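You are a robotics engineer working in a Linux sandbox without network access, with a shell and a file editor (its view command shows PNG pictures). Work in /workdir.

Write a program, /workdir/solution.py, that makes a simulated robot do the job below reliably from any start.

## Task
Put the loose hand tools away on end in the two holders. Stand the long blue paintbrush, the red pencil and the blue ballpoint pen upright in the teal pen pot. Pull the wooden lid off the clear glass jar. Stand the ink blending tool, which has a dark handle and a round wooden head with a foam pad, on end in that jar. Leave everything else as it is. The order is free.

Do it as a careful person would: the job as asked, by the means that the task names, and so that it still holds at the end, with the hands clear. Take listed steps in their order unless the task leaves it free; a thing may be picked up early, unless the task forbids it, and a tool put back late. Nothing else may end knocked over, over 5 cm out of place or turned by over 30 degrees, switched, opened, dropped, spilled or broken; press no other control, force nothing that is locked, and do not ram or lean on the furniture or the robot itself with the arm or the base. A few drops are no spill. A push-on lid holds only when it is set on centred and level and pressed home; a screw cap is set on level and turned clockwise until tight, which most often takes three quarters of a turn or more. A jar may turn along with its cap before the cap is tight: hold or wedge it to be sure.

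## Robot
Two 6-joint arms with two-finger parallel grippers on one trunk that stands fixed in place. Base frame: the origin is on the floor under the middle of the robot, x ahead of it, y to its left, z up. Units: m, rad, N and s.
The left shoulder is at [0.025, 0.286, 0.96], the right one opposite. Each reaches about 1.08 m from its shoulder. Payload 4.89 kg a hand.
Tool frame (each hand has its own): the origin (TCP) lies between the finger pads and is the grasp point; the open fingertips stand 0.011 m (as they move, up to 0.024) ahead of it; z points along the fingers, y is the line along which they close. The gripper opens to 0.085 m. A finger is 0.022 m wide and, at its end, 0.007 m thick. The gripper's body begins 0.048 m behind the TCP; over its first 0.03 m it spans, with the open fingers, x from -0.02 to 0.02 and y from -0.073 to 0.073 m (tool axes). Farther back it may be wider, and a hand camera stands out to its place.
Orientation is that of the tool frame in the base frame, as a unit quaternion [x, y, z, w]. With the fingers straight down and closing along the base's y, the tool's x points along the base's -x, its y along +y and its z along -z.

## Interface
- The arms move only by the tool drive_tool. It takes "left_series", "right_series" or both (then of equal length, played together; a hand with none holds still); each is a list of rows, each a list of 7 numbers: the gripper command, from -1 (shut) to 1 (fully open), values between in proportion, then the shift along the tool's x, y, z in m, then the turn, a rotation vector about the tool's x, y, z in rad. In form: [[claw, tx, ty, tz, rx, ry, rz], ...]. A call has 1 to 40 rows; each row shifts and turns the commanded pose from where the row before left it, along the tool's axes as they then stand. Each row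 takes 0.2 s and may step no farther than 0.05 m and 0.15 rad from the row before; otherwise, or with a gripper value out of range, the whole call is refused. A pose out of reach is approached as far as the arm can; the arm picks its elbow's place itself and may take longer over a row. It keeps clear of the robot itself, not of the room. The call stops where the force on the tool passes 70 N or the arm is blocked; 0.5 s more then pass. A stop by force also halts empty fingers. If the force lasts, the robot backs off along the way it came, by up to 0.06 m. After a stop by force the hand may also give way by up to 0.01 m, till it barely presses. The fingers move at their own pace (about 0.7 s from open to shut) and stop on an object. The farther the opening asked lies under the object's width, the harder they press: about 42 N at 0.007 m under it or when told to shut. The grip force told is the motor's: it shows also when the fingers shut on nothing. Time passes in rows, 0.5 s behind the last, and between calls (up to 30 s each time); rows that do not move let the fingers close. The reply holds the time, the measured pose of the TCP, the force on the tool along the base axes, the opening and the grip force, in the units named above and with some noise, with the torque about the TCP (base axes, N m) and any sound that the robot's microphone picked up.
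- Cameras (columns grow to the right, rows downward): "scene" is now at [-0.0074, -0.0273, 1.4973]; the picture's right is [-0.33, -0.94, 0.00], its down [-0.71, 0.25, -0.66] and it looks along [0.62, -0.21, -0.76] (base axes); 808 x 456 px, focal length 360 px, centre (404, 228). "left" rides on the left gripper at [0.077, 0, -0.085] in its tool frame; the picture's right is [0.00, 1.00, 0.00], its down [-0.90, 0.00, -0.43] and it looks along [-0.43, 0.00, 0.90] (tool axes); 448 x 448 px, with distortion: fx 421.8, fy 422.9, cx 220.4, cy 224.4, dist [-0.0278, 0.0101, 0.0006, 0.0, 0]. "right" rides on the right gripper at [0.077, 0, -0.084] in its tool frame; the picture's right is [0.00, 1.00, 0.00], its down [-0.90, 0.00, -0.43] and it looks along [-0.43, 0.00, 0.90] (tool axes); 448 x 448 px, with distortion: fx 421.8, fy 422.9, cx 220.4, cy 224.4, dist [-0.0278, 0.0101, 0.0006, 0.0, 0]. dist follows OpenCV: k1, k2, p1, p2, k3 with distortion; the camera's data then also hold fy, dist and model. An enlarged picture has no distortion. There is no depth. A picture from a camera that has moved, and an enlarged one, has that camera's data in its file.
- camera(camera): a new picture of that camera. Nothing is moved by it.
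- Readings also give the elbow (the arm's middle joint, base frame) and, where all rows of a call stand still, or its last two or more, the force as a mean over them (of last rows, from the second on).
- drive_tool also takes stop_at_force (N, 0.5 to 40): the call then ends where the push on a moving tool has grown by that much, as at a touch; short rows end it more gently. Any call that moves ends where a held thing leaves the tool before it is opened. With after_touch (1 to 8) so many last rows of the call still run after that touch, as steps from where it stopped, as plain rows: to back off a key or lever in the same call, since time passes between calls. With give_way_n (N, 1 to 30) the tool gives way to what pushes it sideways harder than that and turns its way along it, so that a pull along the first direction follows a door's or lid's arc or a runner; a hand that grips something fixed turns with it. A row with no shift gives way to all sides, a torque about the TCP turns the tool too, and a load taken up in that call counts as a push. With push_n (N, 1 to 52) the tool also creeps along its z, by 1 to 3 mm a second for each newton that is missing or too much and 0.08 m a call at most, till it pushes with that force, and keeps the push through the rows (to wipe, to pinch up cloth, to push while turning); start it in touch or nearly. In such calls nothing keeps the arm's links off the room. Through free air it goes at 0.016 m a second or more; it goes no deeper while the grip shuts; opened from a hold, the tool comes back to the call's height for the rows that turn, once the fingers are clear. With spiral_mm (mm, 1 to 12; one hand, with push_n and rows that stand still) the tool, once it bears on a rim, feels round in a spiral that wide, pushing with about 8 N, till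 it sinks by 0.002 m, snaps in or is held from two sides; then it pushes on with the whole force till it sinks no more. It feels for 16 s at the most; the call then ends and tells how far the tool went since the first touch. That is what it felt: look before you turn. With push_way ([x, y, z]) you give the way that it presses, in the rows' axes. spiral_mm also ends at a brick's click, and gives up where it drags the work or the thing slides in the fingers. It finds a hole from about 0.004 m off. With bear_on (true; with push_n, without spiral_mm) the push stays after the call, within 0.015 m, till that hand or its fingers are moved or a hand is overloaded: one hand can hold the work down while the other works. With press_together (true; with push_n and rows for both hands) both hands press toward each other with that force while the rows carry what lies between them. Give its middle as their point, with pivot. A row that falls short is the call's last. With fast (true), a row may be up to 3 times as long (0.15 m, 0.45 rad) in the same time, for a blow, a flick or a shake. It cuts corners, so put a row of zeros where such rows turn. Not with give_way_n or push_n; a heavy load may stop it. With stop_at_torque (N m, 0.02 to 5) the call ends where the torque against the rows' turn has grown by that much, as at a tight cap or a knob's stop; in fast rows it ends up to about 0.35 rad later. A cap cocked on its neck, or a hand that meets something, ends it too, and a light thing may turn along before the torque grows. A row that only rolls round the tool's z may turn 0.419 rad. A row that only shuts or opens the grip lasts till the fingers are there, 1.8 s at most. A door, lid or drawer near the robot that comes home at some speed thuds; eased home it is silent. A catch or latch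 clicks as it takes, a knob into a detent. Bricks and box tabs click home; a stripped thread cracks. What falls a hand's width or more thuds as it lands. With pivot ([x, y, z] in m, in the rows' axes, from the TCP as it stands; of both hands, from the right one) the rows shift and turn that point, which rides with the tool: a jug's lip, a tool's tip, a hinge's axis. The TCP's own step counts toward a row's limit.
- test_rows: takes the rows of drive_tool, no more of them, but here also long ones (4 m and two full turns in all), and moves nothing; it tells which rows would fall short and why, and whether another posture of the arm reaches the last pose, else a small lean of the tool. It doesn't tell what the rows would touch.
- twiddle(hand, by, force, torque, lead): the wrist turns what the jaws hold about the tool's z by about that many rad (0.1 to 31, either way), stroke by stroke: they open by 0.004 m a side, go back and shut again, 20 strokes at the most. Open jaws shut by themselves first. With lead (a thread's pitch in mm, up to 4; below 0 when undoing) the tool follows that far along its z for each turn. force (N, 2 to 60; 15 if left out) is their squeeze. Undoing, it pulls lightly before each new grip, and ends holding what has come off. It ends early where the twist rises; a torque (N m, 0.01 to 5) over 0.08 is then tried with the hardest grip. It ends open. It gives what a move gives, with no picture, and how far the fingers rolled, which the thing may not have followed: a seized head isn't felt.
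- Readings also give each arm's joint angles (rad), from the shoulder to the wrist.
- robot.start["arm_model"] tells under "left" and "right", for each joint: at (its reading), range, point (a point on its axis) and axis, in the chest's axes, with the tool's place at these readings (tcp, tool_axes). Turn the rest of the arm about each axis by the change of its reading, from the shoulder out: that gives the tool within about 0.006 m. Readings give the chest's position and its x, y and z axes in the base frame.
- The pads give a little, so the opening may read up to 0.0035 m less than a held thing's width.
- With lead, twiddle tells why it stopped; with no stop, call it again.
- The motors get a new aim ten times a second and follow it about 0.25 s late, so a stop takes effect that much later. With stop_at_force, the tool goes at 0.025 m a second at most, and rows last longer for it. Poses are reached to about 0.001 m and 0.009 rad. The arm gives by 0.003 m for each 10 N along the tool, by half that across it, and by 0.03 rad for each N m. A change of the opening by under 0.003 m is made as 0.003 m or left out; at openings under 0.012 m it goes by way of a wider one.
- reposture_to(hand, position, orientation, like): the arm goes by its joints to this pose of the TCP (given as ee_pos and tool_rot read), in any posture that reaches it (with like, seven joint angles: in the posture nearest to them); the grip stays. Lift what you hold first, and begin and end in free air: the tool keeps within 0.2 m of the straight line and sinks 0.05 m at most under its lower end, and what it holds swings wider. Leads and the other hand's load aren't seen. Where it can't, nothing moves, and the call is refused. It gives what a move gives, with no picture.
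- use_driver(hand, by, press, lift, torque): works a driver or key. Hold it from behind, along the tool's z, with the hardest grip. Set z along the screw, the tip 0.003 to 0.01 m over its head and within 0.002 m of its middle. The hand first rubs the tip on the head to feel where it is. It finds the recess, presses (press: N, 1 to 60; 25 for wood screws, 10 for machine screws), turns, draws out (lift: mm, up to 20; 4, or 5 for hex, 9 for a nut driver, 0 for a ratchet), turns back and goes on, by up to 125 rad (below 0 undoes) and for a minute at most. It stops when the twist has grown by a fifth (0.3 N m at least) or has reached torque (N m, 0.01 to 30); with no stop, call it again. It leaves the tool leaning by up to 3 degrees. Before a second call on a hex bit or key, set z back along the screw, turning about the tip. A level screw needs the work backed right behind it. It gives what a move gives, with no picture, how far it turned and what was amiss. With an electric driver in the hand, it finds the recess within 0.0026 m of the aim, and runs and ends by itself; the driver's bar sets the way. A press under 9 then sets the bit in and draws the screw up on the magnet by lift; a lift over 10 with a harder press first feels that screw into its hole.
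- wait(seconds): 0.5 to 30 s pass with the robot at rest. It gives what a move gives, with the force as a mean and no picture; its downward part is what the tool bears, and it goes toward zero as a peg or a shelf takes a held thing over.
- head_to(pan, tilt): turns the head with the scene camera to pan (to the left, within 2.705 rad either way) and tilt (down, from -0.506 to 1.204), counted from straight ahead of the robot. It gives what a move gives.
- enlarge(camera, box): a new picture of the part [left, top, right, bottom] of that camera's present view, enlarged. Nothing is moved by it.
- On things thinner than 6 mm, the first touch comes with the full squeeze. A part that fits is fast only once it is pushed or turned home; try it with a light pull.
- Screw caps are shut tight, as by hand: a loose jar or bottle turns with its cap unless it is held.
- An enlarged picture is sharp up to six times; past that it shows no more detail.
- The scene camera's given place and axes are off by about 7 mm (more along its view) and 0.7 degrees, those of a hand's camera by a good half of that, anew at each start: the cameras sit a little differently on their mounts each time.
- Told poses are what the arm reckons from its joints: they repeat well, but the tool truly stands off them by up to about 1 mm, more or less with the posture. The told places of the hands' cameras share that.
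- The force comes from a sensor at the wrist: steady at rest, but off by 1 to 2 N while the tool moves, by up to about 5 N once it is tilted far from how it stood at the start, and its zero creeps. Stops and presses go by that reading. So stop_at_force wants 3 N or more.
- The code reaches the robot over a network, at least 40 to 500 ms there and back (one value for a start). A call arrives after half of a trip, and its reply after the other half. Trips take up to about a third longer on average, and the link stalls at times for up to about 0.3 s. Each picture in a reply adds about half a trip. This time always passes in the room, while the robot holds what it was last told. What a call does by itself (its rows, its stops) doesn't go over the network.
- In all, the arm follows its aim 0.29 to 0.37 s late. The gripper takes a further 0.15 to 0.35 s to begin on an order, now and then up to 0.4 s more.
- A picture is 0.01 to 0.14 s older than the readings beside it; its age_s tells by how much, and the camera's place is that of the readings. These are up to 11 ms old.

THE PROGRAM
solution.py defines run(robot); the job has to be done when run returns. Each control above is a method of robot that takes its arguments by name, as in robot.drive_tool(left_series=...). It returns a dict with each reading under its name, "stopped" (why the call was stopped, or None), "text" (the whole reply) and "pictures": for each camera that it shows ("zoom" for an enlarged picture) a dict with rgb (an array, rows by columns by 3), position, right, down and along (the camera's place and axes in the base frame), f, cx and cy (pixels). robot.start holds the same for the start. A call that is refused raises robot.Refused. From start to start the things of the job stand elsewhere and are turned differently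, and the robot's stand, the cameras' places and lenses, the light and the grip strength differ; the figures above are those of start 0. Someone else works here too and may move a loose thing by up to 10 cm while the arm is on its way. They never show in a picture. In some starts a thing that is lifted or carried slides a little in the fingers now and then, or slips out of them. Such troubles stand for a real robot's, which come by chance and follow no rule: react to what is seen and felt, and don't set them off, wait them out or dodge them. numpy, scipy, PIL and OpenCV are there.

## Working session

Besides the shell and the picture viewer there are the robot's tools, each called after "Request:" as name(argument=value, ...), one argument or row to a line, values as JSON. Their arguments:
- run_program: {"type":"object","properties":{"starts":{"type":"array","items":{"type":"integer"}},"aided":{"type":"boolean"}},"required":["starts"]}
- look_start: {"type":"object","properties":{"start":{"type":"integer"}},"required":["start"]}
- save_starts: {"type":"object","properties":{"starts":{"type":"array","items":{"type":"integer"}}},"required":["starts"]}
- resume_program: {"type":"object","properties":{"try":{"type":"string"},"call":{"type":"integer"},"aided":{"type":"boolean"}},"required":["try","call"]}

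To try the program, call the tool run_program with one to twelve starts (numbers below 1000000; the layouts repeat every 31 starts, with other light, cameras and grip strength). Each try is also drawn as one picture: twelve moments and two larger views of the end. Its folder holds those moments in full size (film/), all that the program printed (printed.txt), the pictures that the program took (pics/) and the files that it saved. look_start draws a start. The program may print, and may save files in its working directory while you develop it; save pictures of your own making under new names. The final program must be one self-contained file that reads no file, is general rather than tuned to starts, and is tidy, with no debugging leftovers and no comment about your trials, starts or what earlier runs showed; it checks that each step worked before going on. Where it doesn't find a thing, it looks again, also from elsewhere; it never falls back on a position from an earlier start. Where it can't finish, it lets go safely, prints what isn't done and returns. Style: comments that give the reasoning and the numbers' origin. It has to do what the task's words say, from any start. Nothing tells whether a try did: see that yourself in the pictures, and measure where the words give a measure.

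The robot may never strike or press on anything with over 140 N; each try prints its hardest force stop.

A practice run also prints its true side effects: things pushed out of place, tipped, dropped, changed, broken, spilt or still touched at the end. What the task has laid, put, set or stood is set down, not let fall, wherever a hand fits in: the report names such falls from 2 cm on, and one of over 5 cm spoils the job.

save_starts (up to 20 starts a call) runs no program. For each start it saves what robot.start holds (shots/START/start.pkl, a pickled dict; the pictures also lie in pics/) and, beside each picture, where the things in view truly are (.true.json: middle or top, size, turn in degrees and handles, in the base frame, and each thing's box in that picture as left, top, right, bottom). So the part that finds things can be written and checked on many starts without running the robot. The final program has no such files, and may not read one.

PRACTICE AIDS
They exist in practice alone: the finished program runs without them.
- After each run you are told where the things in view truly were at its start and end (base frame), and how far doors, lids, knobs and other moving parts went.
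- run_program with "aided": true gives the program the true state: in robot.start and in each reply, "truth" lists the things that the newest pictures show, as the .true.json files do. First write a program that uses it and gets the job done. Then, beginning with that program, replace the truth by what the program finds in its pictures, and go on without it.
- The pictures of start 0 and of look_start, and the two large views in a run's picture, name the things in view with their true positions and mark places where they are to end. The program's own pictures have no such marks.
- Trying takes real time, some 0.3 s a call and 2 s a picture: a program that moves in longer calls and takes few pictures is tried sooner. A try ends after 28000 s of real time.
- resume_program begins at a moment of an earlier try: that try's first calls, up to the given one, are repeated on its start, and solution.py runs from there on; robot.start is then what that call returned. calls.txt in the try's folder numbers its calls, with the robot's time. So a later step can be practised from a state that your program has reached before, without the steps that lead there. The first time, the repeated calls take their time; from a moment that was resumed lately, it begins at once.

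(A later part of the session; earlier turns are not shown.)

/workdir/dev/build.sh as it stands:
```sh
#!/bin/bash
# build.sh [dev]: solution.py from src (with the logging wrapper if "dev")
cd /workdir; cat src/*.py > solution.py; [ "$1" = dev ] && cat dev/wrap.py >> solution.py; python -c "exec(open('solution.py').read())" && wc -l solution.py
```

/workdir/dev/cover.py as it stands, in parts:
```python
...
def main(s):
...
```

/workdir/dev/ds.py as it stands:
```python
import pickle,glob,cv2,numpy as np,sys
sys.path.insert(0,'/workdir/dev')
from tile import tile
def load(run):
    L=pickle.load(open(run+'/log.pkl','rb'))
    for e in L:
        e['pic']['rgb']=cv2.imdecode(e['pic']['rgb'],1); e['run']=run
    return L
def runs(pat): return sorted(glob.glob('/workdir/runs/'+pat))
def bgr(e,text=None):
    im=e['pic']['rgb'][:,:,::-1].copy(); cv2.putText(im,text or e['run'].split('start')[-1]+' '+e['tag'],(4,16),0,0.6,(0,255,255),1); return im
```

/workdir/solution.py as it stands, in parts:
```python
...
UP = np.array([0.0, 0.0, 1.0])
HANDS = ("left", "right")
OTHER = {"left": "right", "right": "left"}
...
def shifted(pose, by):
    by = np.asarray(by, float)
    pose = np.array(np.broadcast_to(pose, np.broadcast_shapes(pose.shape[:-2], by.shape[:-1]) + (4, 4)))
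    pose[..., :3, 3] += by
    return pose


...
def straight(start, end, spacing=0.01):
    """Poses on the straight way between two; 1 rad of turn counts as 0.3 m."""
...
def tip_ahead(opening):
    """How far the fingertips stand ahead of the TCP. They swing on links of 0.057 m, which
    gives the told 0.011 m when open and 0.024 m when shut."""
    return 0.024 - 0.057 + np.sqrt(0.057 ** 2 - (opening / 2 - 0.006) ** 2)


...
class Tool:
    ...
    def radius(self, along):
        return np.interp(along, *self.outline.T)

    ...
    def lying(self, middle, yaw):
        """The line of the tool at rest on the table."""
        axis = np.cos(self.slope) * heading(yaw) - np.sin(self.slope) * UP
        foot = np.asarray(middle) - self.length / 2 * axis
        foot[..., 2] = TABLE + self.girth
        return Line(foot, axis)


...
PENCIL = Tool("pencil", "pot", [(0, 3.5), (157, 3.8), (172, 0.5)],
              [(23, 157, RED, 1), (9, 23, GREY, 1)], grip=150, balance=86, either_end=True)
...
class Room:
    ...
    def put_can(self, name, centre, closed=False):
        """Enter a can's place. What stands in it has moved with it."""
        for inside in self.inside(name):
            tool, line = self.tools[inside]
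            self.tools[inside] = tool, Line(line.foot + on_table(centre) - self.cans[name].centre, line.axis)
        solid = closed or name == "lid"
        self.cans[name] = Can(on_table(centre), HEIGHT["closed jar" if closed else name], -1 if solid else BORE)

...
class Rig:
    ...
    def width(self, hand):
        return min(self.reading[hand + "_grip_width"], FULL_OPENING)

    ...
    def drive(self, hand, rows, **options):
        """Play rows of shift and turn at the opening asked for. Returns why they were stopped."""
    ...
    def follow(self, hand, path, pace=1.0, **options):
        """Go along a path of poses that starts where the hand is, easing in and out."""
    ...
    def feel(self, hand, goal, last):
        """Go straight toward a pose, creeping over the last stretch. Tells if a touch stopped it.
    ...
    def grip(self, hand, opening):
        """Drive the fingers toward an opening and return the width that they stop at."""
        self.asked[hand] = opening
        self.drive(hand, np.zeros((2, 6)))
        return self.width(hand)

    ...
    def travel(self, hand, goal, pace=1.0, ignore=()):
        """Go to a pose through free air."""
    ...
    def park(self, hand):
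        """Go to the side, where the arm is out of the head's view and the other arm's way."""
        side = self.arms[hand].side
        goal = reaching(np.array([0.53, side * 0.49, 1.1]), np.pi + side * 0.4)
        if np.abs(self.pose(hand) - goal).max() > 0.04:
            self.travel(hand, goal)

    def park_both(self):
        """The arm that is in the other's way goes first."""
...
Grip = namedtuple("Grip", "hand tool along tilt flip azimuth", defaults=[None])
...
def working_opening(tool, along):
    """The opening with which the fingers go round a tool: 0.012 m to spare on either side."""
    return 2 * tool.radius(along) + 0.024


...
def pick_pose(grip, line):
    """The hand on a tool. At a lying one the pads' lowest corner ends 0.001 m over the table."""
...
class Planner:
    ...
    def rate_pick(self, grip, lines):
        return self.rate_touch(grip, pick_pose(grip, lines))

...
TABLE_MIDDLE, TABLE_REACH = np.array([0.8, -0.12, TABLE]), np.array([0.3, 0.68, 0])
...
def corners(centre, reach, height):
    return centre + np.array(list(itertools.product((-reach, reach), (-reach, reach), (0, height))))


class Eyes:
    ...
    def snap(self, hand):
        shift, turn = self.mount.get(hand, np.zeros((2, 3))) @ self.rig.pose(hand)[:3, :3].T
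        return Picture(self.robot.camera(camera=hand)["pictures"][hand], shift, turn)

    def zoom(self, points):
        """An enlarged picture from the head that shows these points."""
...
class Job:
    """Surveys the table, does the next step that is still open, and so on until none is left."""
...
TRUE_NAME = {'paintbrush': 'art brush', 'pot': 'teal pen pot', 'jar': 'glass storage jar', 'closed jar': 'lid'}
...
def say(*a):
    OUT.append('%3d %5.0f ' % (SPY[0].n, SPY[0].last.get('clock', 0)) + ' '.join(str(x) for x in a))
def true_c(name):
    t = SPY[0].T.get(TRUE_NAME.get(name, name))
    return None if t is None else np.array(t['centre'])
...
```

```bash
cd /workdir && cat dev/wrap.py dev/x7.py dev/ed.py dev/lib.py dev/show.py; ls runs | tail -20
```

```text
# ======================= development wrapper (not part of the program) =======================
import pickle, sys, time, traceback
np.set_printoptions(precision=4, suppress=True, linewidth=200)
TRUE_NAME = {'paintbrush': 'art brush', 'pot': 'teal pen pot', 'jar': 'glass storage jar', 'closed jar': 'lid'}
class Spy:
    def __init__(s, robot):
        s.r = robot; s.start = robot.start; s.Refused = robot.Refused; s.T = {}; s.log = []; s.n = 0; s.last = robot.start
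        s.note(robot.start)
    def note(s, r):
        tr = r.get('truth') or []
        if isinstance(tr, dict): tr = tr.get('things', [])
        for t in tr: s.T[t['name']] = t
    def __getattr__(s, k):
        f = getattr(s.r, k)
        def g(**kw):
            s.n += 1
            r = f(**kw); s.note(r)
            if 'left_ee_pos' in r: s.last = r
            if k in ('camera', 'enlarge'):
                p = dict(list(r['pictures'].values())[0]); p['rgb'] = cv2.imencode('.jpg', p['rgb'], [cv2.IMWRITE_JPEG_QUALITY, 98, cv2.IMWRITE_JPEG_SAMPLING_FACTOR, cv2.IMWRITE_JPEG_SAMPLING_FACTOR_444])[1]
                st = [fr.name for fr in traceback.extract_stack() if fr.name in ('survey','align','inspect','calibrate','watch','check_holder','pick')]
                j = JOB[0]
                s.log.append(dict(n=s.n, tag='/'.join(st), cam=kw['camera'], pic=p, truth=dict(s.T), mount=dict(j.eyes.mount), head_shift=j.eyes.head_shift,
                                  poses={h: j.rig.pose(h) for h in HANDS}, held={h: (t.name, t not in TOOLS, tuple(l)) for h, (t, l) in j.held.items()},
                                  tools={n: (t not in TOOLS, tuple(l)) for n, (t, l) in j.room.tools.items()}, cans={n: tuple(c) for n, c in j.room.cans.items()}))
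                say('pic', len(s.log) - 1, kw['camera'], '/'.join(st))
            elif r.get('stopped') or 'heard' in r.get('text', ''):
                say('  stop', str(r.get('stopped'))[:60], [l for l in r['text'].split('\n') if 'heard' in l])
            return r
        return g
JOB = []; SPY = []; OUT = []
def say(*a):
    OUT.append('%3d %5.0f ' % (SPY[0].n, SPY[0].last.get('clock', 0)) + ' '.join(str(x) for x in a))
def true_c(name):
    t = SPY[0].T.get(TRUE_NAME.get(name, name))
    return None if t is None else np.array(t['centre'])
def err(p, name, k=2):
    c = true_c(name)
    return '' if c is None or p is None else 'err' + str(((np.asarray(p) - c)[:k] * 1000).round(1))
def hook(owner, name, after):
    f = owner[name] if isinstance(owner, dict) else getattr(owner, name)
    def g(*a, **k):
        t0 = time.process_time()
        r = f(*a, **k)
        try: after(r, time.process_time() - t0, *a, **k)
        except Exception as e: say('hook', name, repr(e))
        return r
    if isinstance(owner, dict): owner[name] = g
    else: setattr(owner, name, g)
G = globals(); SC = []
hook(G, 'find_centre', lambda r, t, *a, **k: SC.append(round(r[1], 2)))
def _can(r, t, s, pictures, kind, near, reach):
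    say('  can', kind, SC[-len(pictures):], None if r is None else r[:2], err(r, kind), 'reach', np.max(reach))
hook(Eyes, 'fit_can', _can)
def _tools(r, t, s, pictures, near, reach):
    say('  tools', ' | '.join('%s%s %s %s' % (n[:6], ' up' * stands(l), TS.get((n, l.foot.tobytes())), err(TOOL_NAMED[n].middle(l), n)) for n, l in r.items()), '%.1fs' % t)
TS = {}
def _ts(r, t, p, tool, *a, **k):
    if r[0] is not None: TS[tool.name, r[0].foot.tobytes()] = round(r[1], 2)
hook(G, 'find_lying', _ts); hook(G, 'find_standing', _ts)
hook(Eyes, 'spot_tools', _tools)
hook(G, 'find_again', lambda r, t, p, tool, line: say('  again', tool.name, round(r[1], 2), err(tool.middle(r[0]), tool.name), 'moved', ((tool.middle(r[0]) - tool.middle(line)) * 1000).round(1)))
hook(G, 'find_held', lambda r, t, p, tool, pose, e: say('  held', tool.name, round(r[1], 2), 'foot moved', ((r[0].foot - e.foot) * 1000).round(1), 'swing %.1f' % np.degrees(angle_between(r[0].axis, e.axis)), err(tool.middle(line_to_base(pose, r[0])), tool.name, 3), 'prior', err(tool.middle(line_to_base(pose, e)), tool.name, 3)))
hook(G, 'find_upright', lambda r, t, p, tool, c, e=None: say('  upright', tool.name, round(r[1], 2), 'lean %.0f' % np.degrees(angle_between(r[0].axis, UP)), err(tool.middle(r[0]), tool.name, 3), 'prior', err(tool.middle(e), tool.name, 3) if e else ''))
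hook(G, 'find_mount', lambda r, t, v, g: say('  mount', (r[0].ravel() * 1000).round(1), 'agree %.2f' % r[1], len(v), '%.1fs' % t))
hook(Eyes, 'measure_strip', lambda r, t, s, p: say('  strip %.3f %.3f' % (s.room.edge, s.room.back)))
hook(Rig, 'grip', lambda r, t, s, hand, o: say('  grip', hand, '%.3f -> %.4f' % (o, r)))
hook(Rig, 'feel', lambda r, t, s, hand, goal, last: say('  feel', hand, r, 'short', ((s.pose(hand) - goal)[:3, 3] * 1000).round(1), 'last %.0f' % (last * 1000), 'F', s.force(hand).round(1)))
hook(Planner, 'direct', lambda r, t, s, tool, line: say('  direct', tool.name, '%.2f' % r[0], r[1] and (r[1].hand, r[1].tool is not tool, r[1].tilt, r[1].flip), '%.1fs' % t))
hook(Planner, 'relay', lambda r, t, s, tool, line: say('  relay', tool.name, '%.2f' % r.cost, r.grip and (r.grip.hand, r.grip.tilt, r.grip.flip, r.pose[:3, 3]), '%.1fs' % t))
hook(Planner, 'opening', lambda r, t, s: say('  opening', r and (r.top_hand, 'tilt %.2f' % angle_between(r.grip[:3, 2], -UP), [w[:2] for w in r.way]), '%.1fs' % t))
def announce(name):
    f = getattr(Job, name)
    def g(s, *a, **k):
        say(name.upper(), *[getattr(x, 'name', x if isinstance(x, str) else '') for x in a])
        try: return f(s, *a, **k)
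        except Trouble as e:
            say('TROUBLE in', name, e); raise
    setattr(Job, name, g)
for _n in ('open_jar', 'lay_lid', 'return_jar', 'put_away', 'pick', 'lay', 'insert', 'let_go', 'check'): announce(_n)
def run(robot):
    for l in (JOB, SPY, OUT): l.clear()
    spy = Spy(robot); SPY.append(spy); t0 = time.time(); c0 = time.process_time()
    job = Job(spy); JOB.append(job)
    try: job.work()
    except Exception:
        OUT.append(traceback.format_exc()); print(traceback.format_exc()[-700:])
    print('calls', spy.n, 'pics', len(spy.log), 'real %.0f cpu %.0f' % (time.time() - t0, time.process_time() - c0))
    open('trace.txt', 'w').write('\n'.join(OUT) + '\n'); pickle.dump(spy.log, open('log.pkl', 'wb'))

def experiment(job, spy):
    rig, eyes, room, pl = job.rig, job.eyes, job.room, job.planner
    rig.park_both(); eyes.zoom(corners(TABLE_MIDDLE, 0.6, 0))
    room.edge = true_c('ink blending tool')[0] - 0.16; room.back = room.edge + 0.28
    res = []
    def cycle(main, along, tilt, h0, tag):
        room.put_can('pot', true_c('pot')); room.put_can('jar', true_c('jar'), True)
        t = spy.T[TRUE_NAME.get(main.name, main.name)]
        line = main.lying(np.array(t['centre']), np.radians(t['yaw']) + {'pen': np.pi, 'ink blending tool': np.pi / 2}.get(main.name, 0))
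        best = min(((pl.rate_pick(g, line), i, g) for i, g in enumerate(Grip(h, main, along, tilt, f) for h in HANDS for f in (1, -1))))
        if not np.isfinite(best[0]): return res.append(tag + ':-')
        g = best[2]; h = g.hand; pose = pick_pose(g, line); op = working_opening(main, along); w = 2 * main.radius(along)
        rig.park(OTHER[h]); rig.asked[h] = op; rig.travel(h, shifted(pose, 0.03 * UP))
        rise = (tip_ahead(w) - tip_ahead(op)) * np.cos(tilt) + 0.001
        if main is INK: rig.line(h, pose, 0.1)
        else:
            rig.feel(h, shifted(pose, -(rise + 0.005) * UP), 0.01)
            pose = shifted(pose, (rig.pose(h)[2, 3] + rise - pose[2, 3] + h0 - 0.001) * UP); rig.line(h, pose, 0.1)
        ws = [rig.grip(h, 0)]; f = rig.force(h)[2]
        rig.drive(h, np.zeros((8, 6))); ws.append(rig.width(h))
        up = shifted(pose, 0.045 * UP); far = shifted(up, 0.1 * UP)
        lost = ''
        for k, goal in enumerate((shifted(pose, 0.008 * UP), shifted(pose, 0.02 * UP), up, far, up, far, up)):
            st = rig.line(h, goal, 0.2 if k < 3 else 0.3); ws.append(rig.width(h))
            if st or ws[-1] < 0.002: lost = ' LOST@%d' % k; break
        slid = ''
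        if not lost:
            eyes.snap(h); d = true_c(main.name) - main.middle(line) - (rig.pose(h) - pose)[:3, 3]
            slid = ' slid%s' % (d * 1000).round().astype(int)
            rig.line(h, shifted(pose, 0.001 * UP), 0.2)
        rig.grip(h, op); rig.line(h, up, 0.4); eyes.snap(h)
        if lost: rig.park(h); eyes.zoom(corners(TABLE_MIDDLE, 0.6, 0))
        say(tag, (np.array(ws) * 1e4).round().astype(int), 'F%.0f' % f, lost, slid); res.append(tag + lost)
    for k in range(7): cycle(INK, 0.018, 0.0, 0.001, 'ink')
    for k in range(5):
        cycle(PENCIL, 0.086, 0.0, 0.001, 'mid1'); cycle(PENCIL, 0.15, 0.3, 0.001, 'end1'); cycle(PENCIL, 0.15, 0.3, -0.0003, 'end0')
    print(' '.join(res))
Job.work = lambda job: experiment(job, SPY[0])
def sub(f,a,b):
    f='/workdir/src/'+f; s=open(f).read(); assert s.count(a)==1,(f,a,s.count(a)); open(f,'w').write(s.replace(a,b))
def between(f,a,b,new):
    """replace from marker a up to (not including) marker b"""
    f='/workdir/src/'+f; s=open(f).read(); assert s.count(a)==1,(f,a,s.count(a)); i=s.index(a); j=s.index(b,i+1) if b else len(s); open(f,'w').write(s[:i]+new+s[j:])
import glob,sys,time
sys.path.insert(0,'/workdir/dev')
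exec(''.join(open(f).read() for f in sorted(glob.glob('/workdir/src/*.py'))))
from ds import *
np.set_printoptions(precision=3,suppress=True,linewidth=170)
TN={'art brush':BRUSH,'pencil':PENCIL,'pen':PEN,'ink blending tool':INK}
def true_line(t):
    tool=TN[t['name']]; yaw=np.radians(t['yaw'])+{'pen':np.pi,'ink blending tool':np.pi/2}.get(t['name'],0)
    return tool.lying(np.array(t['centre']),yaw)
def pic(e):
    if e["cam"]=="scene": return Picture(e["pic"]) if e["head_shift"] is None else Picture(e["pic"],e["head_shift"])
    m=e["mount"].get(e["cam"],np.zeros((2,3))); m=m if m.ndim==2 else np.array([m,0*m])
    return Picture(e["pic"],*(m@e["poses"][e["cam"]][:3,:3].T))
def tc(e,n): return np.array(e['truth'][{'paintbrush':'art brush','pot':'teal pen pot','jar':'glass storage jar'}.get(n,n)]['centre'])
import sys; sys.path.insert(0,'/workdir/dev')
from ds import *
# show.py run cols scale idx...
L=load(glob.glob('/workdir/runs/'+sys.argv[1]+'*')[0])
tile([bgr(L[int(i)],i+' '+L[int(i)]['tag']) for i in sys.argv[4:]],'/workdir/view/a.png',int(sys.argv[2]),float(sys.argv[3]))
009_start104
009_start105
009_start106
009_start107
009_start108
009_start109
009_start110
009_start111
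009_start112
010_start0
011_start0
011_start113
011_start114
011_start115
011_start116
011_start117
012_start0
012_start114
012_start115
012_start116
```

```bash
cd /workdir && for d in runs/012*; do echo $d; grep -E "mid1|end1|end0" $d/trace.txt | cut -c1-120; done; ls runs/012_start0; head -30 runs/012_start0/calls.txt
```

```text
runs/012_start0
132   252 mid1 [69 69 69 69 69  0] F1  LOST@3 
150   288 end1 [69 69 69 69 69 69 69 69 69] F-0   slid[-1 -1  0]
168   322 end0 [69 69 69 69 69 69 69 69 69] F2   slid[0 0 1]
185   356 mid1 [69 69 69 63 63 63 63  0] F0  LOST@5 
203   393 end1 [75 75 75 75 75 75 75 75 69] F-0   slid[ 1  1 -1]
221   427 end0 [75 69 69 69 69 69 69 69 69] F3   slid[ 0  1 -1]
236   460 mid1 [69 69 69 69 69  0] F0  LOST@3 
254   497 end1 [69 69 69 69 69 69 69 69 69] F-0   slid[ 0 -1  1]
272   530 end0 [75 69 69 69 69 69 69 69 69] F-0   slid[ 2  1 -1]
290   570 mid1 [69 69 69 69 69 69 69 69  0] F0  LOST@6 
308   607 end1 [63 63 63 63 63 63 63 63 63] F0   slid[-1  0 -1]
326   641 end0 [75 75 75 75 75 75 69 69 69] F2   slid[ 0  1 -2]
344   680 mid1 [69 69 69 69 69 69 69 69 69] F-0   slid[ 0 -1  0]
362   718 end1 [69 69 69 69 69 69 69 69 69] F1   slid[1 1 0]
377   745 end0 [75 75 69 69 69  0] F2  LOST@3 
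runs/012_start114
130   256 mid1 [75 75 75  0] F-0  LOST@1 
146   290 end1 [65 65 65 65 65 65  0] F-0  LOST@4 
164   328 end0 [68 68 68 68 65 65 65 65 65] F2   slid[0 0 0]
182   364 mid1 [68 68 68 68 68 68 68 68 68] F0   slid[0 1 0]
200   400 end1 [68 68 68 68 68 68 68 68 65] F-0   slid[0 0 0]
218   435 end0 [68 65 65 65 65 65 65 65 65] F1   slid[-1  0  0]
236   472 mid1 [68 68 68 68 68 68 68 68 68] F-0   slid[1 1 0]
250   498 end1 [68 68 68 68  0] F-0  LOST@2 
267   538 end0 [68 68 68 68 68 68 68  0] F1  LOST@5 
285   576 mid1 [68 68 68 68 68 65 65 65 65] F-0   slid[ 0  0 -1]
303   611 end1 [68 68 68 68 68 65 65 65 65] F-1   slid[1 0 1]
321   646 end0 [75 75 75 75 75 75 75 68 68] F2   slid[-1  1 -1]
338   682 mid1 [68 68 68 68 65 65 65  0] F-1  LOST@5 
352   712 end1 [68 68 68 68  0] F1  LOST@2 
370   751 end0 [68 68 68 65 65 65 65 65 65] F0   slid[0 0 0]
runs/012_start115
129   244 mid1 [0 0 0] F0  LOST@0 
147   281 mid1 [67 67 67 67 67 67 67 67 67] F2   slid[ 0 -1 -1]
165   316 mid1 [67 67 67 67 67 67 67 67 67] F-0   slid[-1  0  0]
183   350 mid1 [67 67 67 67 67 67 67 67 67] F-0   slid[-1  0  0]
201   384 mid1 [65 65 65 65 65 65 65 65 65] F-0   slid[ 0 -1  0]
runs/012_start116
134   265 mid1 [68 68 68 68 68 68 68  0] F1  LOST@5 
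152   304 end1 [68 68 68 68 68 68 68 68  0] F1  LOST@6 
164   330 end0 [0 0 0] F2  LOST@0 
182   368 mid1 [68 68 68 68 68 68 68 68 68] F2   slid[ 0  0 -1]
200   403 end1 [68 68 68 68 68 65 65 65 65] F1   slid[-1  0  0]
218   438 end0 [65 65 65 65 65 65 65 65 65] F3   slid[ 0  0 -3]
236   474 mid1 [68 68 68 68 68 68 68 68 68] F2   slid[-1 -1 -1]
254   509 end1 [68 68 68 68 68 68 68 68 68] F1   slid[-1  1  0]
268   535 end0 [68 68 68 68  0] F3  LOST@2 
283   566 mid1 [68 68 68 68 68  0] F1  LOST@3 
301   604 end1 [68 68 68 68 68 68 68 68 68] F1   slid[-1  0  1]
319   640 end0 [68 68 68 68 68 68 68 65 65] F2   slid[0 0 0]
337   676 mid1 [65 65 65 65 65 65 65 65  0] F1  LOST@6 
355   715 end1 [65 65 65 65 65 65 65 65 65] F1   slid[0 1 1]
373   750 end0 [75 75 75 75 75 75 75 68 68] F4   slid[-1  1 -1]
calls.txt
film
film.png
log.pkl
pics
printed.txt
solution.py
trace.txt
1 2.7 s drive_tool
2 4.5 s drive_tool
3 5.8 s head_to
4 6.0 s camera
5 6.2 s enlarge
6 9.6 s drive_tool
7 12.2 s drive_tool
8 13.9 s drive_tool
9 16.2 s drive_tool
10 17.8 s drive_tool
11 19.4 s drive_tool
12 21.2 s drive_tool
13 23.9 s drive_tool
14 26.7 s drive_tool
15 29.5 s drive_tool
16 32.2 s drive_tool
17 32.3 s camera
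18 34.9 s drive_tool
19 36.7 s drive_tool
20 38.4 s drive_tool
21 38.6 s camera
22 40.3 s drive_tool
23 42.8 s drive_tool
24 44.6 s drive_tool
25 47.0 s drive_tool
26 48.5 s drive_tool
27 50.1 s drive_tool
28 51.8 s drive_tool
29 54.6 s drive_tool
30 57.3 s drive_tool
```

```bash
cd /workdir && for d in runs/011*; do echo $d; tail -1 $d/printed.txt | cut -c1-200;  head -3 $d/printed.txt | cut -c1-400; done; cat dev/x6.py | head -50
```

```text
runs/011_start0
calls 184 pics 41 real 687 cpu 60
pen0.7:ok120 penc0.5:UP LOST penR0.7:ok87 penc0.0:ok72 pen0.3:ok120 penc0.7:ok72 pen0.5:ok99 penc0.3:PICK LOST
['  mount [ 0.2  1.7 -5.3 -0.2 -4.6 -0.8] agree 0.77 6 6.3s', '  mount [-0.3  2.3 -4.  -5.8 -2.8 -4.2] agree 0.82 6 6.6s']
calls 184 pics 41 real 687 cpu 60
runs/011_start113
calls 179 pics 40 real 682 cpu 63
pen0.7:PICK no clear way for the right arm penc0.5:ok74 penR0.7:ok90 penc0.0:ok70 pen0.3:ok121 penc0.7:ok74 pen0.5:ok121 penc0.3:ok66
['  mount [-3.5 -3.2 -4.1  2.7 -2.5  2.5] agree 0.82 6 6.7s', '  mount [-3.3 -4.3  5.   1.8 -8.2  2.1] agree 0.83 6 6.8s']
calls 179 pics 40 real 682 cpu 63
runs/011_start114
calls 138 pics 35 real 541 cpu 55
pen0.7:ok119 penc0.5:ok71 penR0.7:- penc0.0:UP LOST pen0.3:ok99 penc0.7:- pen0.5:ok99 penc0.3:-
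['  mount [-1.3  4.2  2.   1.9  1.6 -2.7] agree 0.79 6 6.6s', '  mount [-2.2 -1.4  2.5 -1.5  0.6  0.8] agree 0.85 6 6.5s']
calls 138 pics 35 real 541 cpu 55
runs/011_start115
calls 131 pics 35 real 455 cpu 50
pen0.7:ok115 penc0.5:- penR0.7:ok88 penc0.0:ok75 pen0.3:ok100 penc0.7:- pen0.5:PICK LOST penc0.3:-
['  mount [ 2.1  1.4 -5.2  3.  -6.  -3.4] agree 0.80 6 6.1s', '  mount [  1.    1.9   2.1 -10.1  -2.4  -0.5] agree 0.84 6 5.4s']
calls 131 pics 35 real 455 cpu 50
runs/011_start116
calls 185 pics 41 real 705 cpu 67
pen0.7:ok120 penc0.5:ok75 penR0.7:ok88 penc0.0:ok73 pen0.3:ok99 penc0.7:PICK LOST pen0.5:ok99 penc0.3:ok68
['  mount [ 1.6 -0.1 -4.5  4.4 -8.3 -5.3] agree 0.80 6 7.1s', '  mount [ 0.8 -2.2 -2.  -0.3  4.   0.6] agree 0.81 6 6.7s']
calls 185 pics 41 real 705 cpu 67
runs/011_start117
calls 98 pics 31 real 393 cpu 48
pen0.7:- penc0.5:- penR0.7:- penc0.0:ok73 pen0.3:BACK LOST penc0.7:- pen0.5:- penc0.3:ok77
['  mount [-0.4  4.   0.5 -0.4 -1.4 -0.6] agree 0.79 6 6.4s', '  mount [ 2.   3.5 -4.1 -1.8 -2.7  2.3] agree 0.84 6 4.7s']
calls 98 pics 31 real 393 cpu 48

def experiment(job, spy):
    rig, eyes, room, pl = job.rig, job.eyes, job.room, job.planner
    rig.park_both(); eyes.survey(); eyes.align(); eyes.survey()
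    for n in ('jar', 'ink blending tool', 'pencil', 'pen'):
        eyes.inspect(n)
    rig.park_both()
    res = []
    for base, tilt in ((PEN, 0.7), (PENCIL, 0.5), (PEN.upside_down, 0.7), (PENCIL, 0.0), (PEN, 0.3), (PENCIL, 0.7), (PEN, 0.5), (PENCIL, 0.3)):
        name = base.name; t = spy.T[name]
        main = TOOL_NAMED[name]
        line = main.lying(np.array(t['centre']), np.radians(t['yaw']) + np.pi * (name == 'pen'))
        room.tools[name] = main, line
        if base is not main: line = main.reverse(line)
        best = min(((pl.rate_pick(g, line) + pl.rate_hold(g, line), i, g) for i, g in enumerate(Grip(h, base, base.grip, tilt, f) for h in HANDS for f in (1, -1))))
        tag = '%s%s%.1f' % (name[:4], 'R' * (base is not main), tilt)
        if not np.isfinite(best[0]): res.append(tag + ':-'); continue
        g = best[2]; stage = 'pick'
        try:
            held = job.pick(g, line); w = rig.width(g.hand); stage = 'up'
            plan = pl.insertion(g.hand, base, held, rig.pose(g.hand))
            rig.travel(g.hand, plan.above, 0.5); stage = 'back'
            job.lay(g.hand, pick_pose(g, line))
            res.append(tag + ':ok%.0f' % (w * 1e4))
        except Trouble as e:
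            res.append(tag + ':' + stage.upper() + (' LOST' if 'left the tool' in str(e) else ' ' + str(e)[:30]))
            job.let_go(g.hand)
        rig.park_both(); eyes.zoom(corners(TABLE_MIDDLE, 0.6, 0))
    print(' '.join(res)); print([l[10:] for l in OUT if 'mount' in l])
Job.work = lambda job: experiment(job, SPY[0])
```

```bash
cd /workdir && for d in runs/012*; do echo $d; grep -E " ink " $d/trace.txt | cut -c1-120; done; grep -h "stop" runs/012_start0/trace.txt | grep -v "force" | head -5; cat runs/012_start0/printed.txt | cut -c1-600
```

```text
runs/012_start0
 21    38 ink [312 312 312 312 312 312 312 312 312] F0   slid[0 0 0]
 37    69 ink [312 312 312 312 312 312 312 312 312] F0   slid[-1  0  2]
 53   100 ink [312 312 312 312 312 312 312 312 312] F0   slid[ 0  0 -1]
 69   130 ink [312 312 312 312 312 312 312 312 312] F0   slid[ 0  0 -1]
 85   161 ink [312 312 312 312 312 312 312 312 312] F0   slid[-1  0  1]
101   191 ink [312 312 312 312 312 312 312 312 312] F0   slid[ 1 -1  2]
117   221 ink [312 312 312 312 312 312 312 312 312] F1   slid[0 0 2]
runs/012_start114
 21    40 ink [313 313 313 313 313 313 313 313 313] F0   slid[0 0 0]
 37    72 ink [313 313 313 313 313 313 313 313 313] F1   slid[0 1 1]
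 53   104 ink [313 313 313 313 313 313 313 313 313] F0   slid[ 1  0 -1]
 69   135 ink [313 313 313 313 313 313 313 313 313] F0   slid[1 0 1]
 85   166 ink [313 313 313 313 313 313 313 313 313] F0   slid[ 0  0 -1]
101   197 ink [316 316 316 316 316 316 316 316 316] F0   slid[0 0 2]
117   228 ink [313 313 313 313 313 313 313 313 313] F0   slid[ 0  0 -1]
runs/012_start115
 21    38 ink [312 312 312 312 312 312 312 312 312] F0   slid[ 1  0 -2]
 37    69 ink [312 312 312 312 312 312 312 312 312] F0   slid[ 0 -1 -1]
 53   100 ink [312 312 312 312 312 312 312 312 312] F0   slid[0 0 1]
 69   131 ink [312 312 312 312 312 312 312 312 312] F0   slid[ 0 -1  0]
 85   161 ink [315 315 315 315 315 315 315 315 315] F0   slid[1 0 2]
101   191 ink [315 315 315 315 315 315 315 315 312] F0   slid[ 0 -1  2]
117   221 ink [315 315 315 315 315 315 315 312 312] F0   slid[1 0 0]
runs/012_start116
 21    40 ink [312 312 312 312 312 312 312 312 312] F0   slid[1 0 1]
 37    71 ink [312 312 312 312 312 312 312 312 312] F0   slid[ 0  1 -1]
 53   103 ink [312 312 312 312 312 312 312 312 312] F1   slid[0 1 1]
 69   134 ink [312 312 312 312 312 312 312 312 312] F0   slid[0 0 1]
 85   165 ink [312 312 312 312 312 312 312 312 312] F0   slid[ 0  0 -2]
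101   197 ink [312 312 312 312 312 312 312 312 312] F0   slid[ 0  0 -1]
117   228 ink [312 312 312 312 312 312 312 312 312] F0   slid[0 1 1]
127   243   stop stopped in row 8 (left hand): the held thing left the tool;  []
180   348   stop stopped in row 9 (left hand): the held thing left the tool;  []
231   451   stop stopped in row 10 (left hand): the held thing left the tool; ['heard: thud']
285   563   stop stopped in row 8 (left hand): the held thing left the tool;  ['heard: thud']
372   737   stop stopped in row 5 (left hand): the held thing left the tool;  []
ink ink ink ink ink ink ink mid1 LOST@3 end1 end0 mid1 LOST@5 end1 end0 mid1 LOST@3 end1 end0 mid1 LOST@6 end1 end0 mid1 end1 end0 LOST@3
calls 377 pics 46 real 934 cpu 6
```

```bash
cd /workdir && cat > dev/x8.py <<'EOF'

def experiment(job, spy):
    rig, eyes, room, pl = job.rig, job.eyes, job.room, job.planner
    rig.park_both(); eyes.zoom(corners(TABLE_MIDDLE, 0.6, 0))
    room.edge = true_c('ink blending tool')[0] - 0.16; room.back = room.edge + 0.28
    res = []
    def cycle(main, along, tilt, ask, mode, tag, pics=False):
        room.put_can('pot', true_c('pot')); room.put_can('jar', true_c('jar'), True)
        t = spy.T[TRUE_NAME.get(main.name, main.name)]
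        line = main.lying(np.array(t['centre']), np.radians(t['yaw']) + {'pen': np.pi, 'ink blending tool': np.pi / 2}.get(main.name, 0))
        best = min(((pl.rate_pick(g, line), i, g) for i, g in enumerate(Grip(h, main, along, tilt, f) for h in HANDS for f in (1, -1))))
        if not np.isfinite(best[0]): return res.append(tag + ':-')
        g = best[2]; h = g.hand; pose = pick_pose(g, line); op = working_opening(main, along); w = 2 * main.radius(along)
        rig.park(OTHER[h]); rig.asked[h] = op; rig.travel(h, shifted(pose, 0.03 * UP))
        rise = (tip_ahead(w) - tip_ahead(op)) * np.cos(tilt) + 0.001
        rig.feel(h, shifted(pose, -(rise + 0.005) * UP), 0.01)
        pose = shifted(pose, (rig.pose(h)[2, 3] + rise - pose[2, 3]) * UP); rig.line(h, pose, 0.1)
        ws = [rig.grip(h, ask)]; rig.drive(h, np.zeros((2, 6))); ws.append(rig.width(h)); f = rig.reading[h + '_grasp_force']
        up = shifted(pose, 0.015 * UP); far = shifted(up, 0.04 * UP)
        t0 = rig.reading['clock']; lost = ''
        st = rig.line(h, up, 0.2)
        for k in range(8):
            ws.append(rig.width(h))
            if st or ws[-1] < 0.0055: lost = ' LOST@%.0f' % (rig.reading['clock'] - t0); break
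            if pics and k % 2 == 0: spy.enlarge(camera=h, box=[164, 230, 276, 342])
            if mode == 'still': st = rig.drive(h, np.zeros((15, 6)))
            else: st = rig.follow(h, np.concatenate([straight(up, far), straight(far, up), straight(up, far), straight(far, up)]), 0.3)
        if not lost:
            lost = ' ok%.0f' % (rig.reading['clock'] - t0)
            rig.line(h, shifted(pose, 0.001 * UP), 0.2)
        rig.grip(h, op); rig.line(h, shifted(pose, 0.05 * UP), 0.4); eyes.snap(h)
        if 'LOST' in lost or ws[0] < 0.0055: rig.park(h); eyes.zoom(corners(TABLE_MIDDLE, 0.6, 0))
        say(tag, (np.array(ws) * 1e4).round().astype(int), 'F%.0f' % f, lost); res.append(tag + lost + ';')
    for k in range(3):
        cycle(PENCIL, 0.086, 0.0, 0, 'still', 'hardstill', k == 0); cycle(PENCIL, 0.086, 0.0, 0, 'move', 'hardmove', k == 0)
        cycle(PENCIL, 0.086, 0.0, 0.0048, 'still', 'softstill'); cycle(PENCIL, 0.086, 0.0, 0.0048, 'move', 'softmove')
    print(' '.join(res))
Job.work = lambda job: experiment(job, SPY[0])
EOF
dev/build.sh dev && cat dev/x8.py >> solution.py
```

```text
2064 solution.py
```

Request:
run_program(
  starts=[0,114,116,113],
  aided=true,
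)

```text
start 0: the program ran to its end; ended at 540 s after 231 calls; force stops 0; side effects: none; picture: runs/013_start0/film.png
truly, at the start (base frame, m): art brush middle [0.757, 0.169, 0.765], turned 50.0 degrees; teal pen pot middle [0.813, -0.047, 0.809], turned 179.0 degrees; pencil middle [0.659, -0.019, 0.764], turned 116.0 degrees; pen middle [0.683, -0.549, 0.765], turned -156.0 degrees; glass storage jar middle [0.718, -0.233, 0.807], turned -22.0 degrees; ink blending tool middle [0.744, 0.31, 0.775], turned -90.0 degrees; lid middle [0.718, -0.233, 0.857], turned -22.0 degrees
truly, at the end (base frame, m): art brush middle [0.757, 0.169, 0.765], turned 50.0 degrees; teal pen pot middle [0.813, -0.047, 0.809], turned 179.0 degrees; pencil middle [0.656, -0.018, 0.764], turned 115.0 degrees; pen middle [0.683, -0.549, 0.765], turned -156.0 degrees; glass storage jar middle [0.718, -0.233, 0.807], turned -22.0 degrees; ink blending tool middle [0.744, 0.31, 0.775], turned -90.0 degrees; lid middle [0.718, -0.233, 0.857], turned -22.0 degrees
truly, parts that move: bottom page margin turns from -150 (shut) to 150 (open) degrees: 0 at the start, 0 to 0 on the way, 0 at the end; lower page margin turns from -150 (shut) to 150 (open) degrees: -0 at the start, -0 to -0 on the way, -0 at the end
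hardstill ok32; hardmove ok31; softstill ok32; softmove ok30; hardstill ok32; hardmove LOST@8; softstill ok32; softmove LOST@12; hardstill ok32; hardmove LOST@25; softstill ok32; softmove LOST@23;
calls 231 pics 26 real 842 cpu 4

start 114: the program ran to its end; ended at 573 s after 235 calls; force stops 0; side effects: none; picture: runs/013_start114/film.png
truly, at the start (base frame, m): art brush middle [0.878, 0.114, 0.765], turned -89.0 degrees; teal pen pot middle [0.826, -0.061, 0.809], turned -173.0 degrees; pencil middle [0.784, 0.093, 0.764], turned -124.0 degrees; pen middle [0.865, -0.385, 0.765], turned 22.0 degrees; glass storage jar middle [0.814, -0.17, 0.807], turned -112.0 degrees; ink blending tool middle [0.844, 0.31, 0.775], turned -90.0 degrees
truly, at the end (base frame, m): art brush middle [0.878, 0.114, 0.765], turned -89.0 degrees; teal pen pot middle [0.826, -0.061, 0.809], turned -173.0 degrees; pencil middle [0.784, 0.091, 0.764], turned -124.0 degrees; pen middle [0.865, -0.385, 0.765], turned 22.0 degrees; glass storage jar middle [0.814, -0.17, 0.807], turned -112.0 degrees; ink blending tool middle [0.844, 0.31, 0.775], turned -90.0 degrees; lid middle [0.814, -0.17, 0.857], turned -112.0 degrees; blue banner die-cut middle [1.094, 0.104, 0.762], turned -90.0 degrees; beige camera print card middle [1.1, 0.056, 0.762], turned -90.0 degrees; yellow ticket die-cut middle [1.107, 0.14, 0.763], turned -90.0 degrees; bottom page margin middle [1.041, -0.121, 0.762], turned to 0.0 degrees (shut -150.0, open 150.0); yellow tab die-cut middle [1.133, 0.085, 0.763], turned -90.0 degrees; dark brown paper strip middle [1.124, -0.025, 0.763], its own corners [[1.254, 0.054, 0.762], [0.991, -0.099, 0.762], [0.994, -0.104, 0.762],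 [1.257, 0.05, 0.762]], 100% lying open; lower page margin middle [1.086, -0.121, 0.762], turned to -0.0 degrees (shut -150.0, open 150.0); blue and white label middle [1.182, 0.087, 0.762], turned -90.0 degrees; blue file tab die-cut middle [1.192, 0.131, 0.762], turned -90.0 degrees
truly, parts that move: bottom page margin turns from -150 (shut) to 150 (open) degrees: 0 at the start, 0 to 0 on the way, 0 at the end; lower page margin turns from -150 (shut) to 150 (open) degrees: -0 at the start, -0 to -0 on the way, -0 at the end
hardstill ok33; hardmove ok32; softstill ok32; softmove ok30; hardstill ok32; hardmove LOST@23; softstill ok32; softmove ok31; hardstill ok32; hardmove LOST@7; softstill ok32; softmove ok30;
calls 235 pics 24 real 883 cpu 4

start 116: the program ran to its end; ended at 563 s after 230 calls; force stops 0; side effects: none; picture: runs/013_start116/film.png
truly, at the start (base frame, m): art brush middle [0.81, 0.2, 0.765], turned 0.0 degrees; teal pen pot middle [0.775, -0.087, 0.809], turned 17.0 degrees; pencil middle [0.65, 0.302, 0.764], turned -96.0 degrees; pen middle [0.634, -0.496, 0.765], turned -155.0 degrees; glass storage jar middle [0.683, -0.326, 0.807], turned 107.0 degrees; ink blending tool middle [0.744, 0.26, 0.775], turned -90.0 degrees; lid middle [0.683, -0.326, 0.857], turned 107.0 degrees; yellow letter n sticker middle [0.945, -0.427, 0.763], turned -176.0 degrees; black rubber mallet middle [0.935, -0.541, 0.775], turned -90.0 degrees
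truly, at the end (base frame, m): art brush middle [0.81, 0.2, 0.765], turned 0.0 degrees; teal pen pot middle [0.775, -0.087, 0.809], turned 17.0 degrees; pencil middle [0.698, 0.359, 0.764], turned -95.0 degrees; pen middle [0.634, -0.496, 0.765], turned -155.0 degrees; glass storage jar middle [0.683, -0.326, 0.807], turned 107.0 degrees; ink blending tool middle [0.744, 0.26, 0.775], turned -90.0 degrees; cream note paper middle [0.905, 0.5, 0.76], its own corners [[0.851, 0.57, 0.76], [0.851, 0.43, 0.76], [0.959, 0.43, 0.76], [0.959, 0.57, 0.76]], 100% lying open; lid middle [0.683, -0.326, 0.857], turned 107.0 degrees; embossing folder lid middle [1.062, 0.525, 0.81], turned to -0.0 degrees (shut 0.0, open 78.0); yellow ticket die-cut middle [1.007, 0.09, 0.763], turned -90.0 degrees; blue banner die-cut middle [0.994, 0.054, 0.762], turned -90.0 degrees
truly, parts that move: embossing folder lid turns from 0 (shut) to 78 (open) degrees: -0 at the start, -0 to -0 on the way, -0 at the end; press bed slides from 0 (shut) to 165 (open) mm: 0 at the start, 0 to 0 on the way, 0 at the end
hardstill LOST@2; hardmove ok32; softstill ok32; softmove ok30; hardstill ok32; hardmove ok30; softstill ok33; softmove ok31; hardstill ok32; hardmove ok31; softstill ok32; softmove ok30;
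calls 230 pics 19 real 932 cpu 3

start 113: the program ran to its end; ended at 588 s after 241 calls; force stops 0; side effects: none; picture: runs/013_start113/film.png
truly, at the start (base frame, m): art brush middle [0.762, 0.06, 0.765], turned 82.0 degrees; teal pen pot middle [0.801, -0.121, 0.809], turned 144.0 degrees; pencil middle [0.637, 0.037, 0.764], turned -29.0 degrees; pen middle [0.634, -0.452, 0.765], turned -101.0 degrees; glass storage jar middle [0.727, -0.453, 0.807], turned -156.0 degrees; ink blending tool middle [0.744, 0.26, 0.775], turned -90.0 degrees; lid middle [0.727, -0.453, 0.857], turned -156.0 degrees
truly, at the end (base frame, m): art brush middle [0.762, 0.06, 0.765], turned 82.0 degrees; teal pen pot middle [0.801, -0.121, 0.809], turned 144.0 degrees; pencil middle [0.641, 0.037, 0.764], turned -29.0 degrees; pen middle [0.634, -0.452, 0.765], turned -101.0 degrees; glass storage jar middle [0.727, -0.453, 0.807], turned -156.0 degrees; ink blending tool middle [0.744, 0.26, 0.775], turned -90.0 degrees; lid middle [0.727, -0.453, 0.857], turned -156.0 degrees; beige camera print card middle [1.0, 0.006, 0.762], turned -90.0 degrees; bottom page margin middle [0.94, -0.172, 0.762], turned to 0.0 degrees (shut -150.0, open 150.0); dark brown paper strip middle [1.024, -0.075, 0.763], its own corners [[1.154, 0.004, 0.762], [0.891, -0.149, 0.762], [0.894, -0.154, 0.762], [1.157, -0.001, 0.762]], 100% lying open; lower page margin middle [0.986, -0.171, 0.762], turned to -0.0 degrees (shut -150.0, open 150.0)
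truly, parts that move: bottom page margin turns from -150 (shut) to 150 (open) degrees: 0 at the start, 0 to 0 on the way, 0 at the end; lower page margin turns from -150 (shut) to 150 (open) degrees: -0 at the start, -0 to -0 on the way, -0 at the end
hardstill ok33; hardmove ok31; softstill ok32; softmove ok31; hardstill ok32; hardmove ok30; softstill ok32; softmove ok30; hardstill ok32; hardmove ok31; softstill ok32; softmove ok30;
calls 241 pics 22 real 910 cpu 3
```

```bash
cd /workdir && for d in runs/013_start0 runs/013_start114; do grep -E "hard|soft|stop.*left the" $d/trace.txt | cut -c1-140; done; grep pic runs/013_start0/trace.txt | head -14; python dev/show.py 013_start0 4 0.8 2 3 4 5 7 8 9 10
```

```text
 28    58 hardstill [69 69 69 69 69 69 69 69 69 69] F41  ok32
 51   105 hardmove [72 72 72 72 72 72 72 72 72 72] F42  ok31
 70   152 softstill [63 63 63 63 63 63 63 63 63 63] F40  ok32
 89   199 softmove [69 69 69 69 69 69 69 69 69 69] F38  ok30
108   246 hardstill [69 69 69 69 69 69 69 69 69 69] F41  ok32
117   265   stop stopped in row 10 (left hand): the held thing left the tool; []
122   273 hardmove [63 63 63 63  0] F41  LOST@8
141   323 softstill [69 69 69 69 69 69 69 69 69 69] F36  ok32
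151   347   stop stopped in row 14 (left hand): the held thing left the tool; []
156   354 softmove [69 69 69 69 69 48] F39  LOST@12
175   405 hardstill [63 63 63 63 63 63 63 63 63 63] F41  ok32
189   440   stop stopped in row 7 (left hand): the held thing left the tool;  []
194   448 hardmove [69 69 69 69 69 69 69 69 69  0] F41  LOST@25
213   498 softstill [69 69 69 69 69 69 69 69 69 69] F37  ok32
226   532   stop stopped in row 14 (left hand): the held thing left the tool; []
231   539 softmove [69 69 69 69 69 69 69 69 48] F38  LOST@23
 28    60 hardstill [68 68 68 68 68 68 68 68 68 68] F23  ok33
 51   108 hardmove [68 68 68 68 68 68 68 68 68 68] F22  ok32
 70   157 softstill [65 65 65 65 65 65 65 65 65 65] F20  ok32
 89   204 softmove [65 65 65 65 65 65 65 65 65 65] F22  ok30
108   253 hardstill [65 65 65 65 65 65 65 65 65 65] F23  ok32
121   287   stop stopped in row 14 (left hand): the held thing left the tool; []
126   296 hardmove [68 68 68 68 65 65 65 65  0] F23  LOST@23
145   349 softstill [75 75 75 75 75 75 75 75 75 75] F20  ok32
164   397 softmove [75 75 71 71 71 71 71 71 71 71] F19  ok31
183   445 hardstill [68 68 68 68 68 68 68 68 68 68] F23  ok32
192   464   stop stopped in row 7 (left hand): the held thing left the tool;  []
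197   473 hardmove [68 68 68 68  0] F23  LOST@7
216   525 softstill [68 68 68 68 68 68 68 68 68 68] F21  ok32
235   573 softmove [68 68 68 68 68 68 68 68 65 65] F21  ok30
  4     6 pic 0 scene 
  5     6 pic 1 scene 
 13    22 pic 2 left 
 16    30 pic 3 left 
 19    37 pic 4 left 
 22    45 pic 5 left 
 28    58 pic 6 left 
 36    70 pic 7 left 
 39    78 pic 8 left 
 42    85 pic 9 left 
 45    93 pic 10 left 
 51   105 pic 11 left 
 70   152 pic 12 left 
 89   199 pic 13 left 
```

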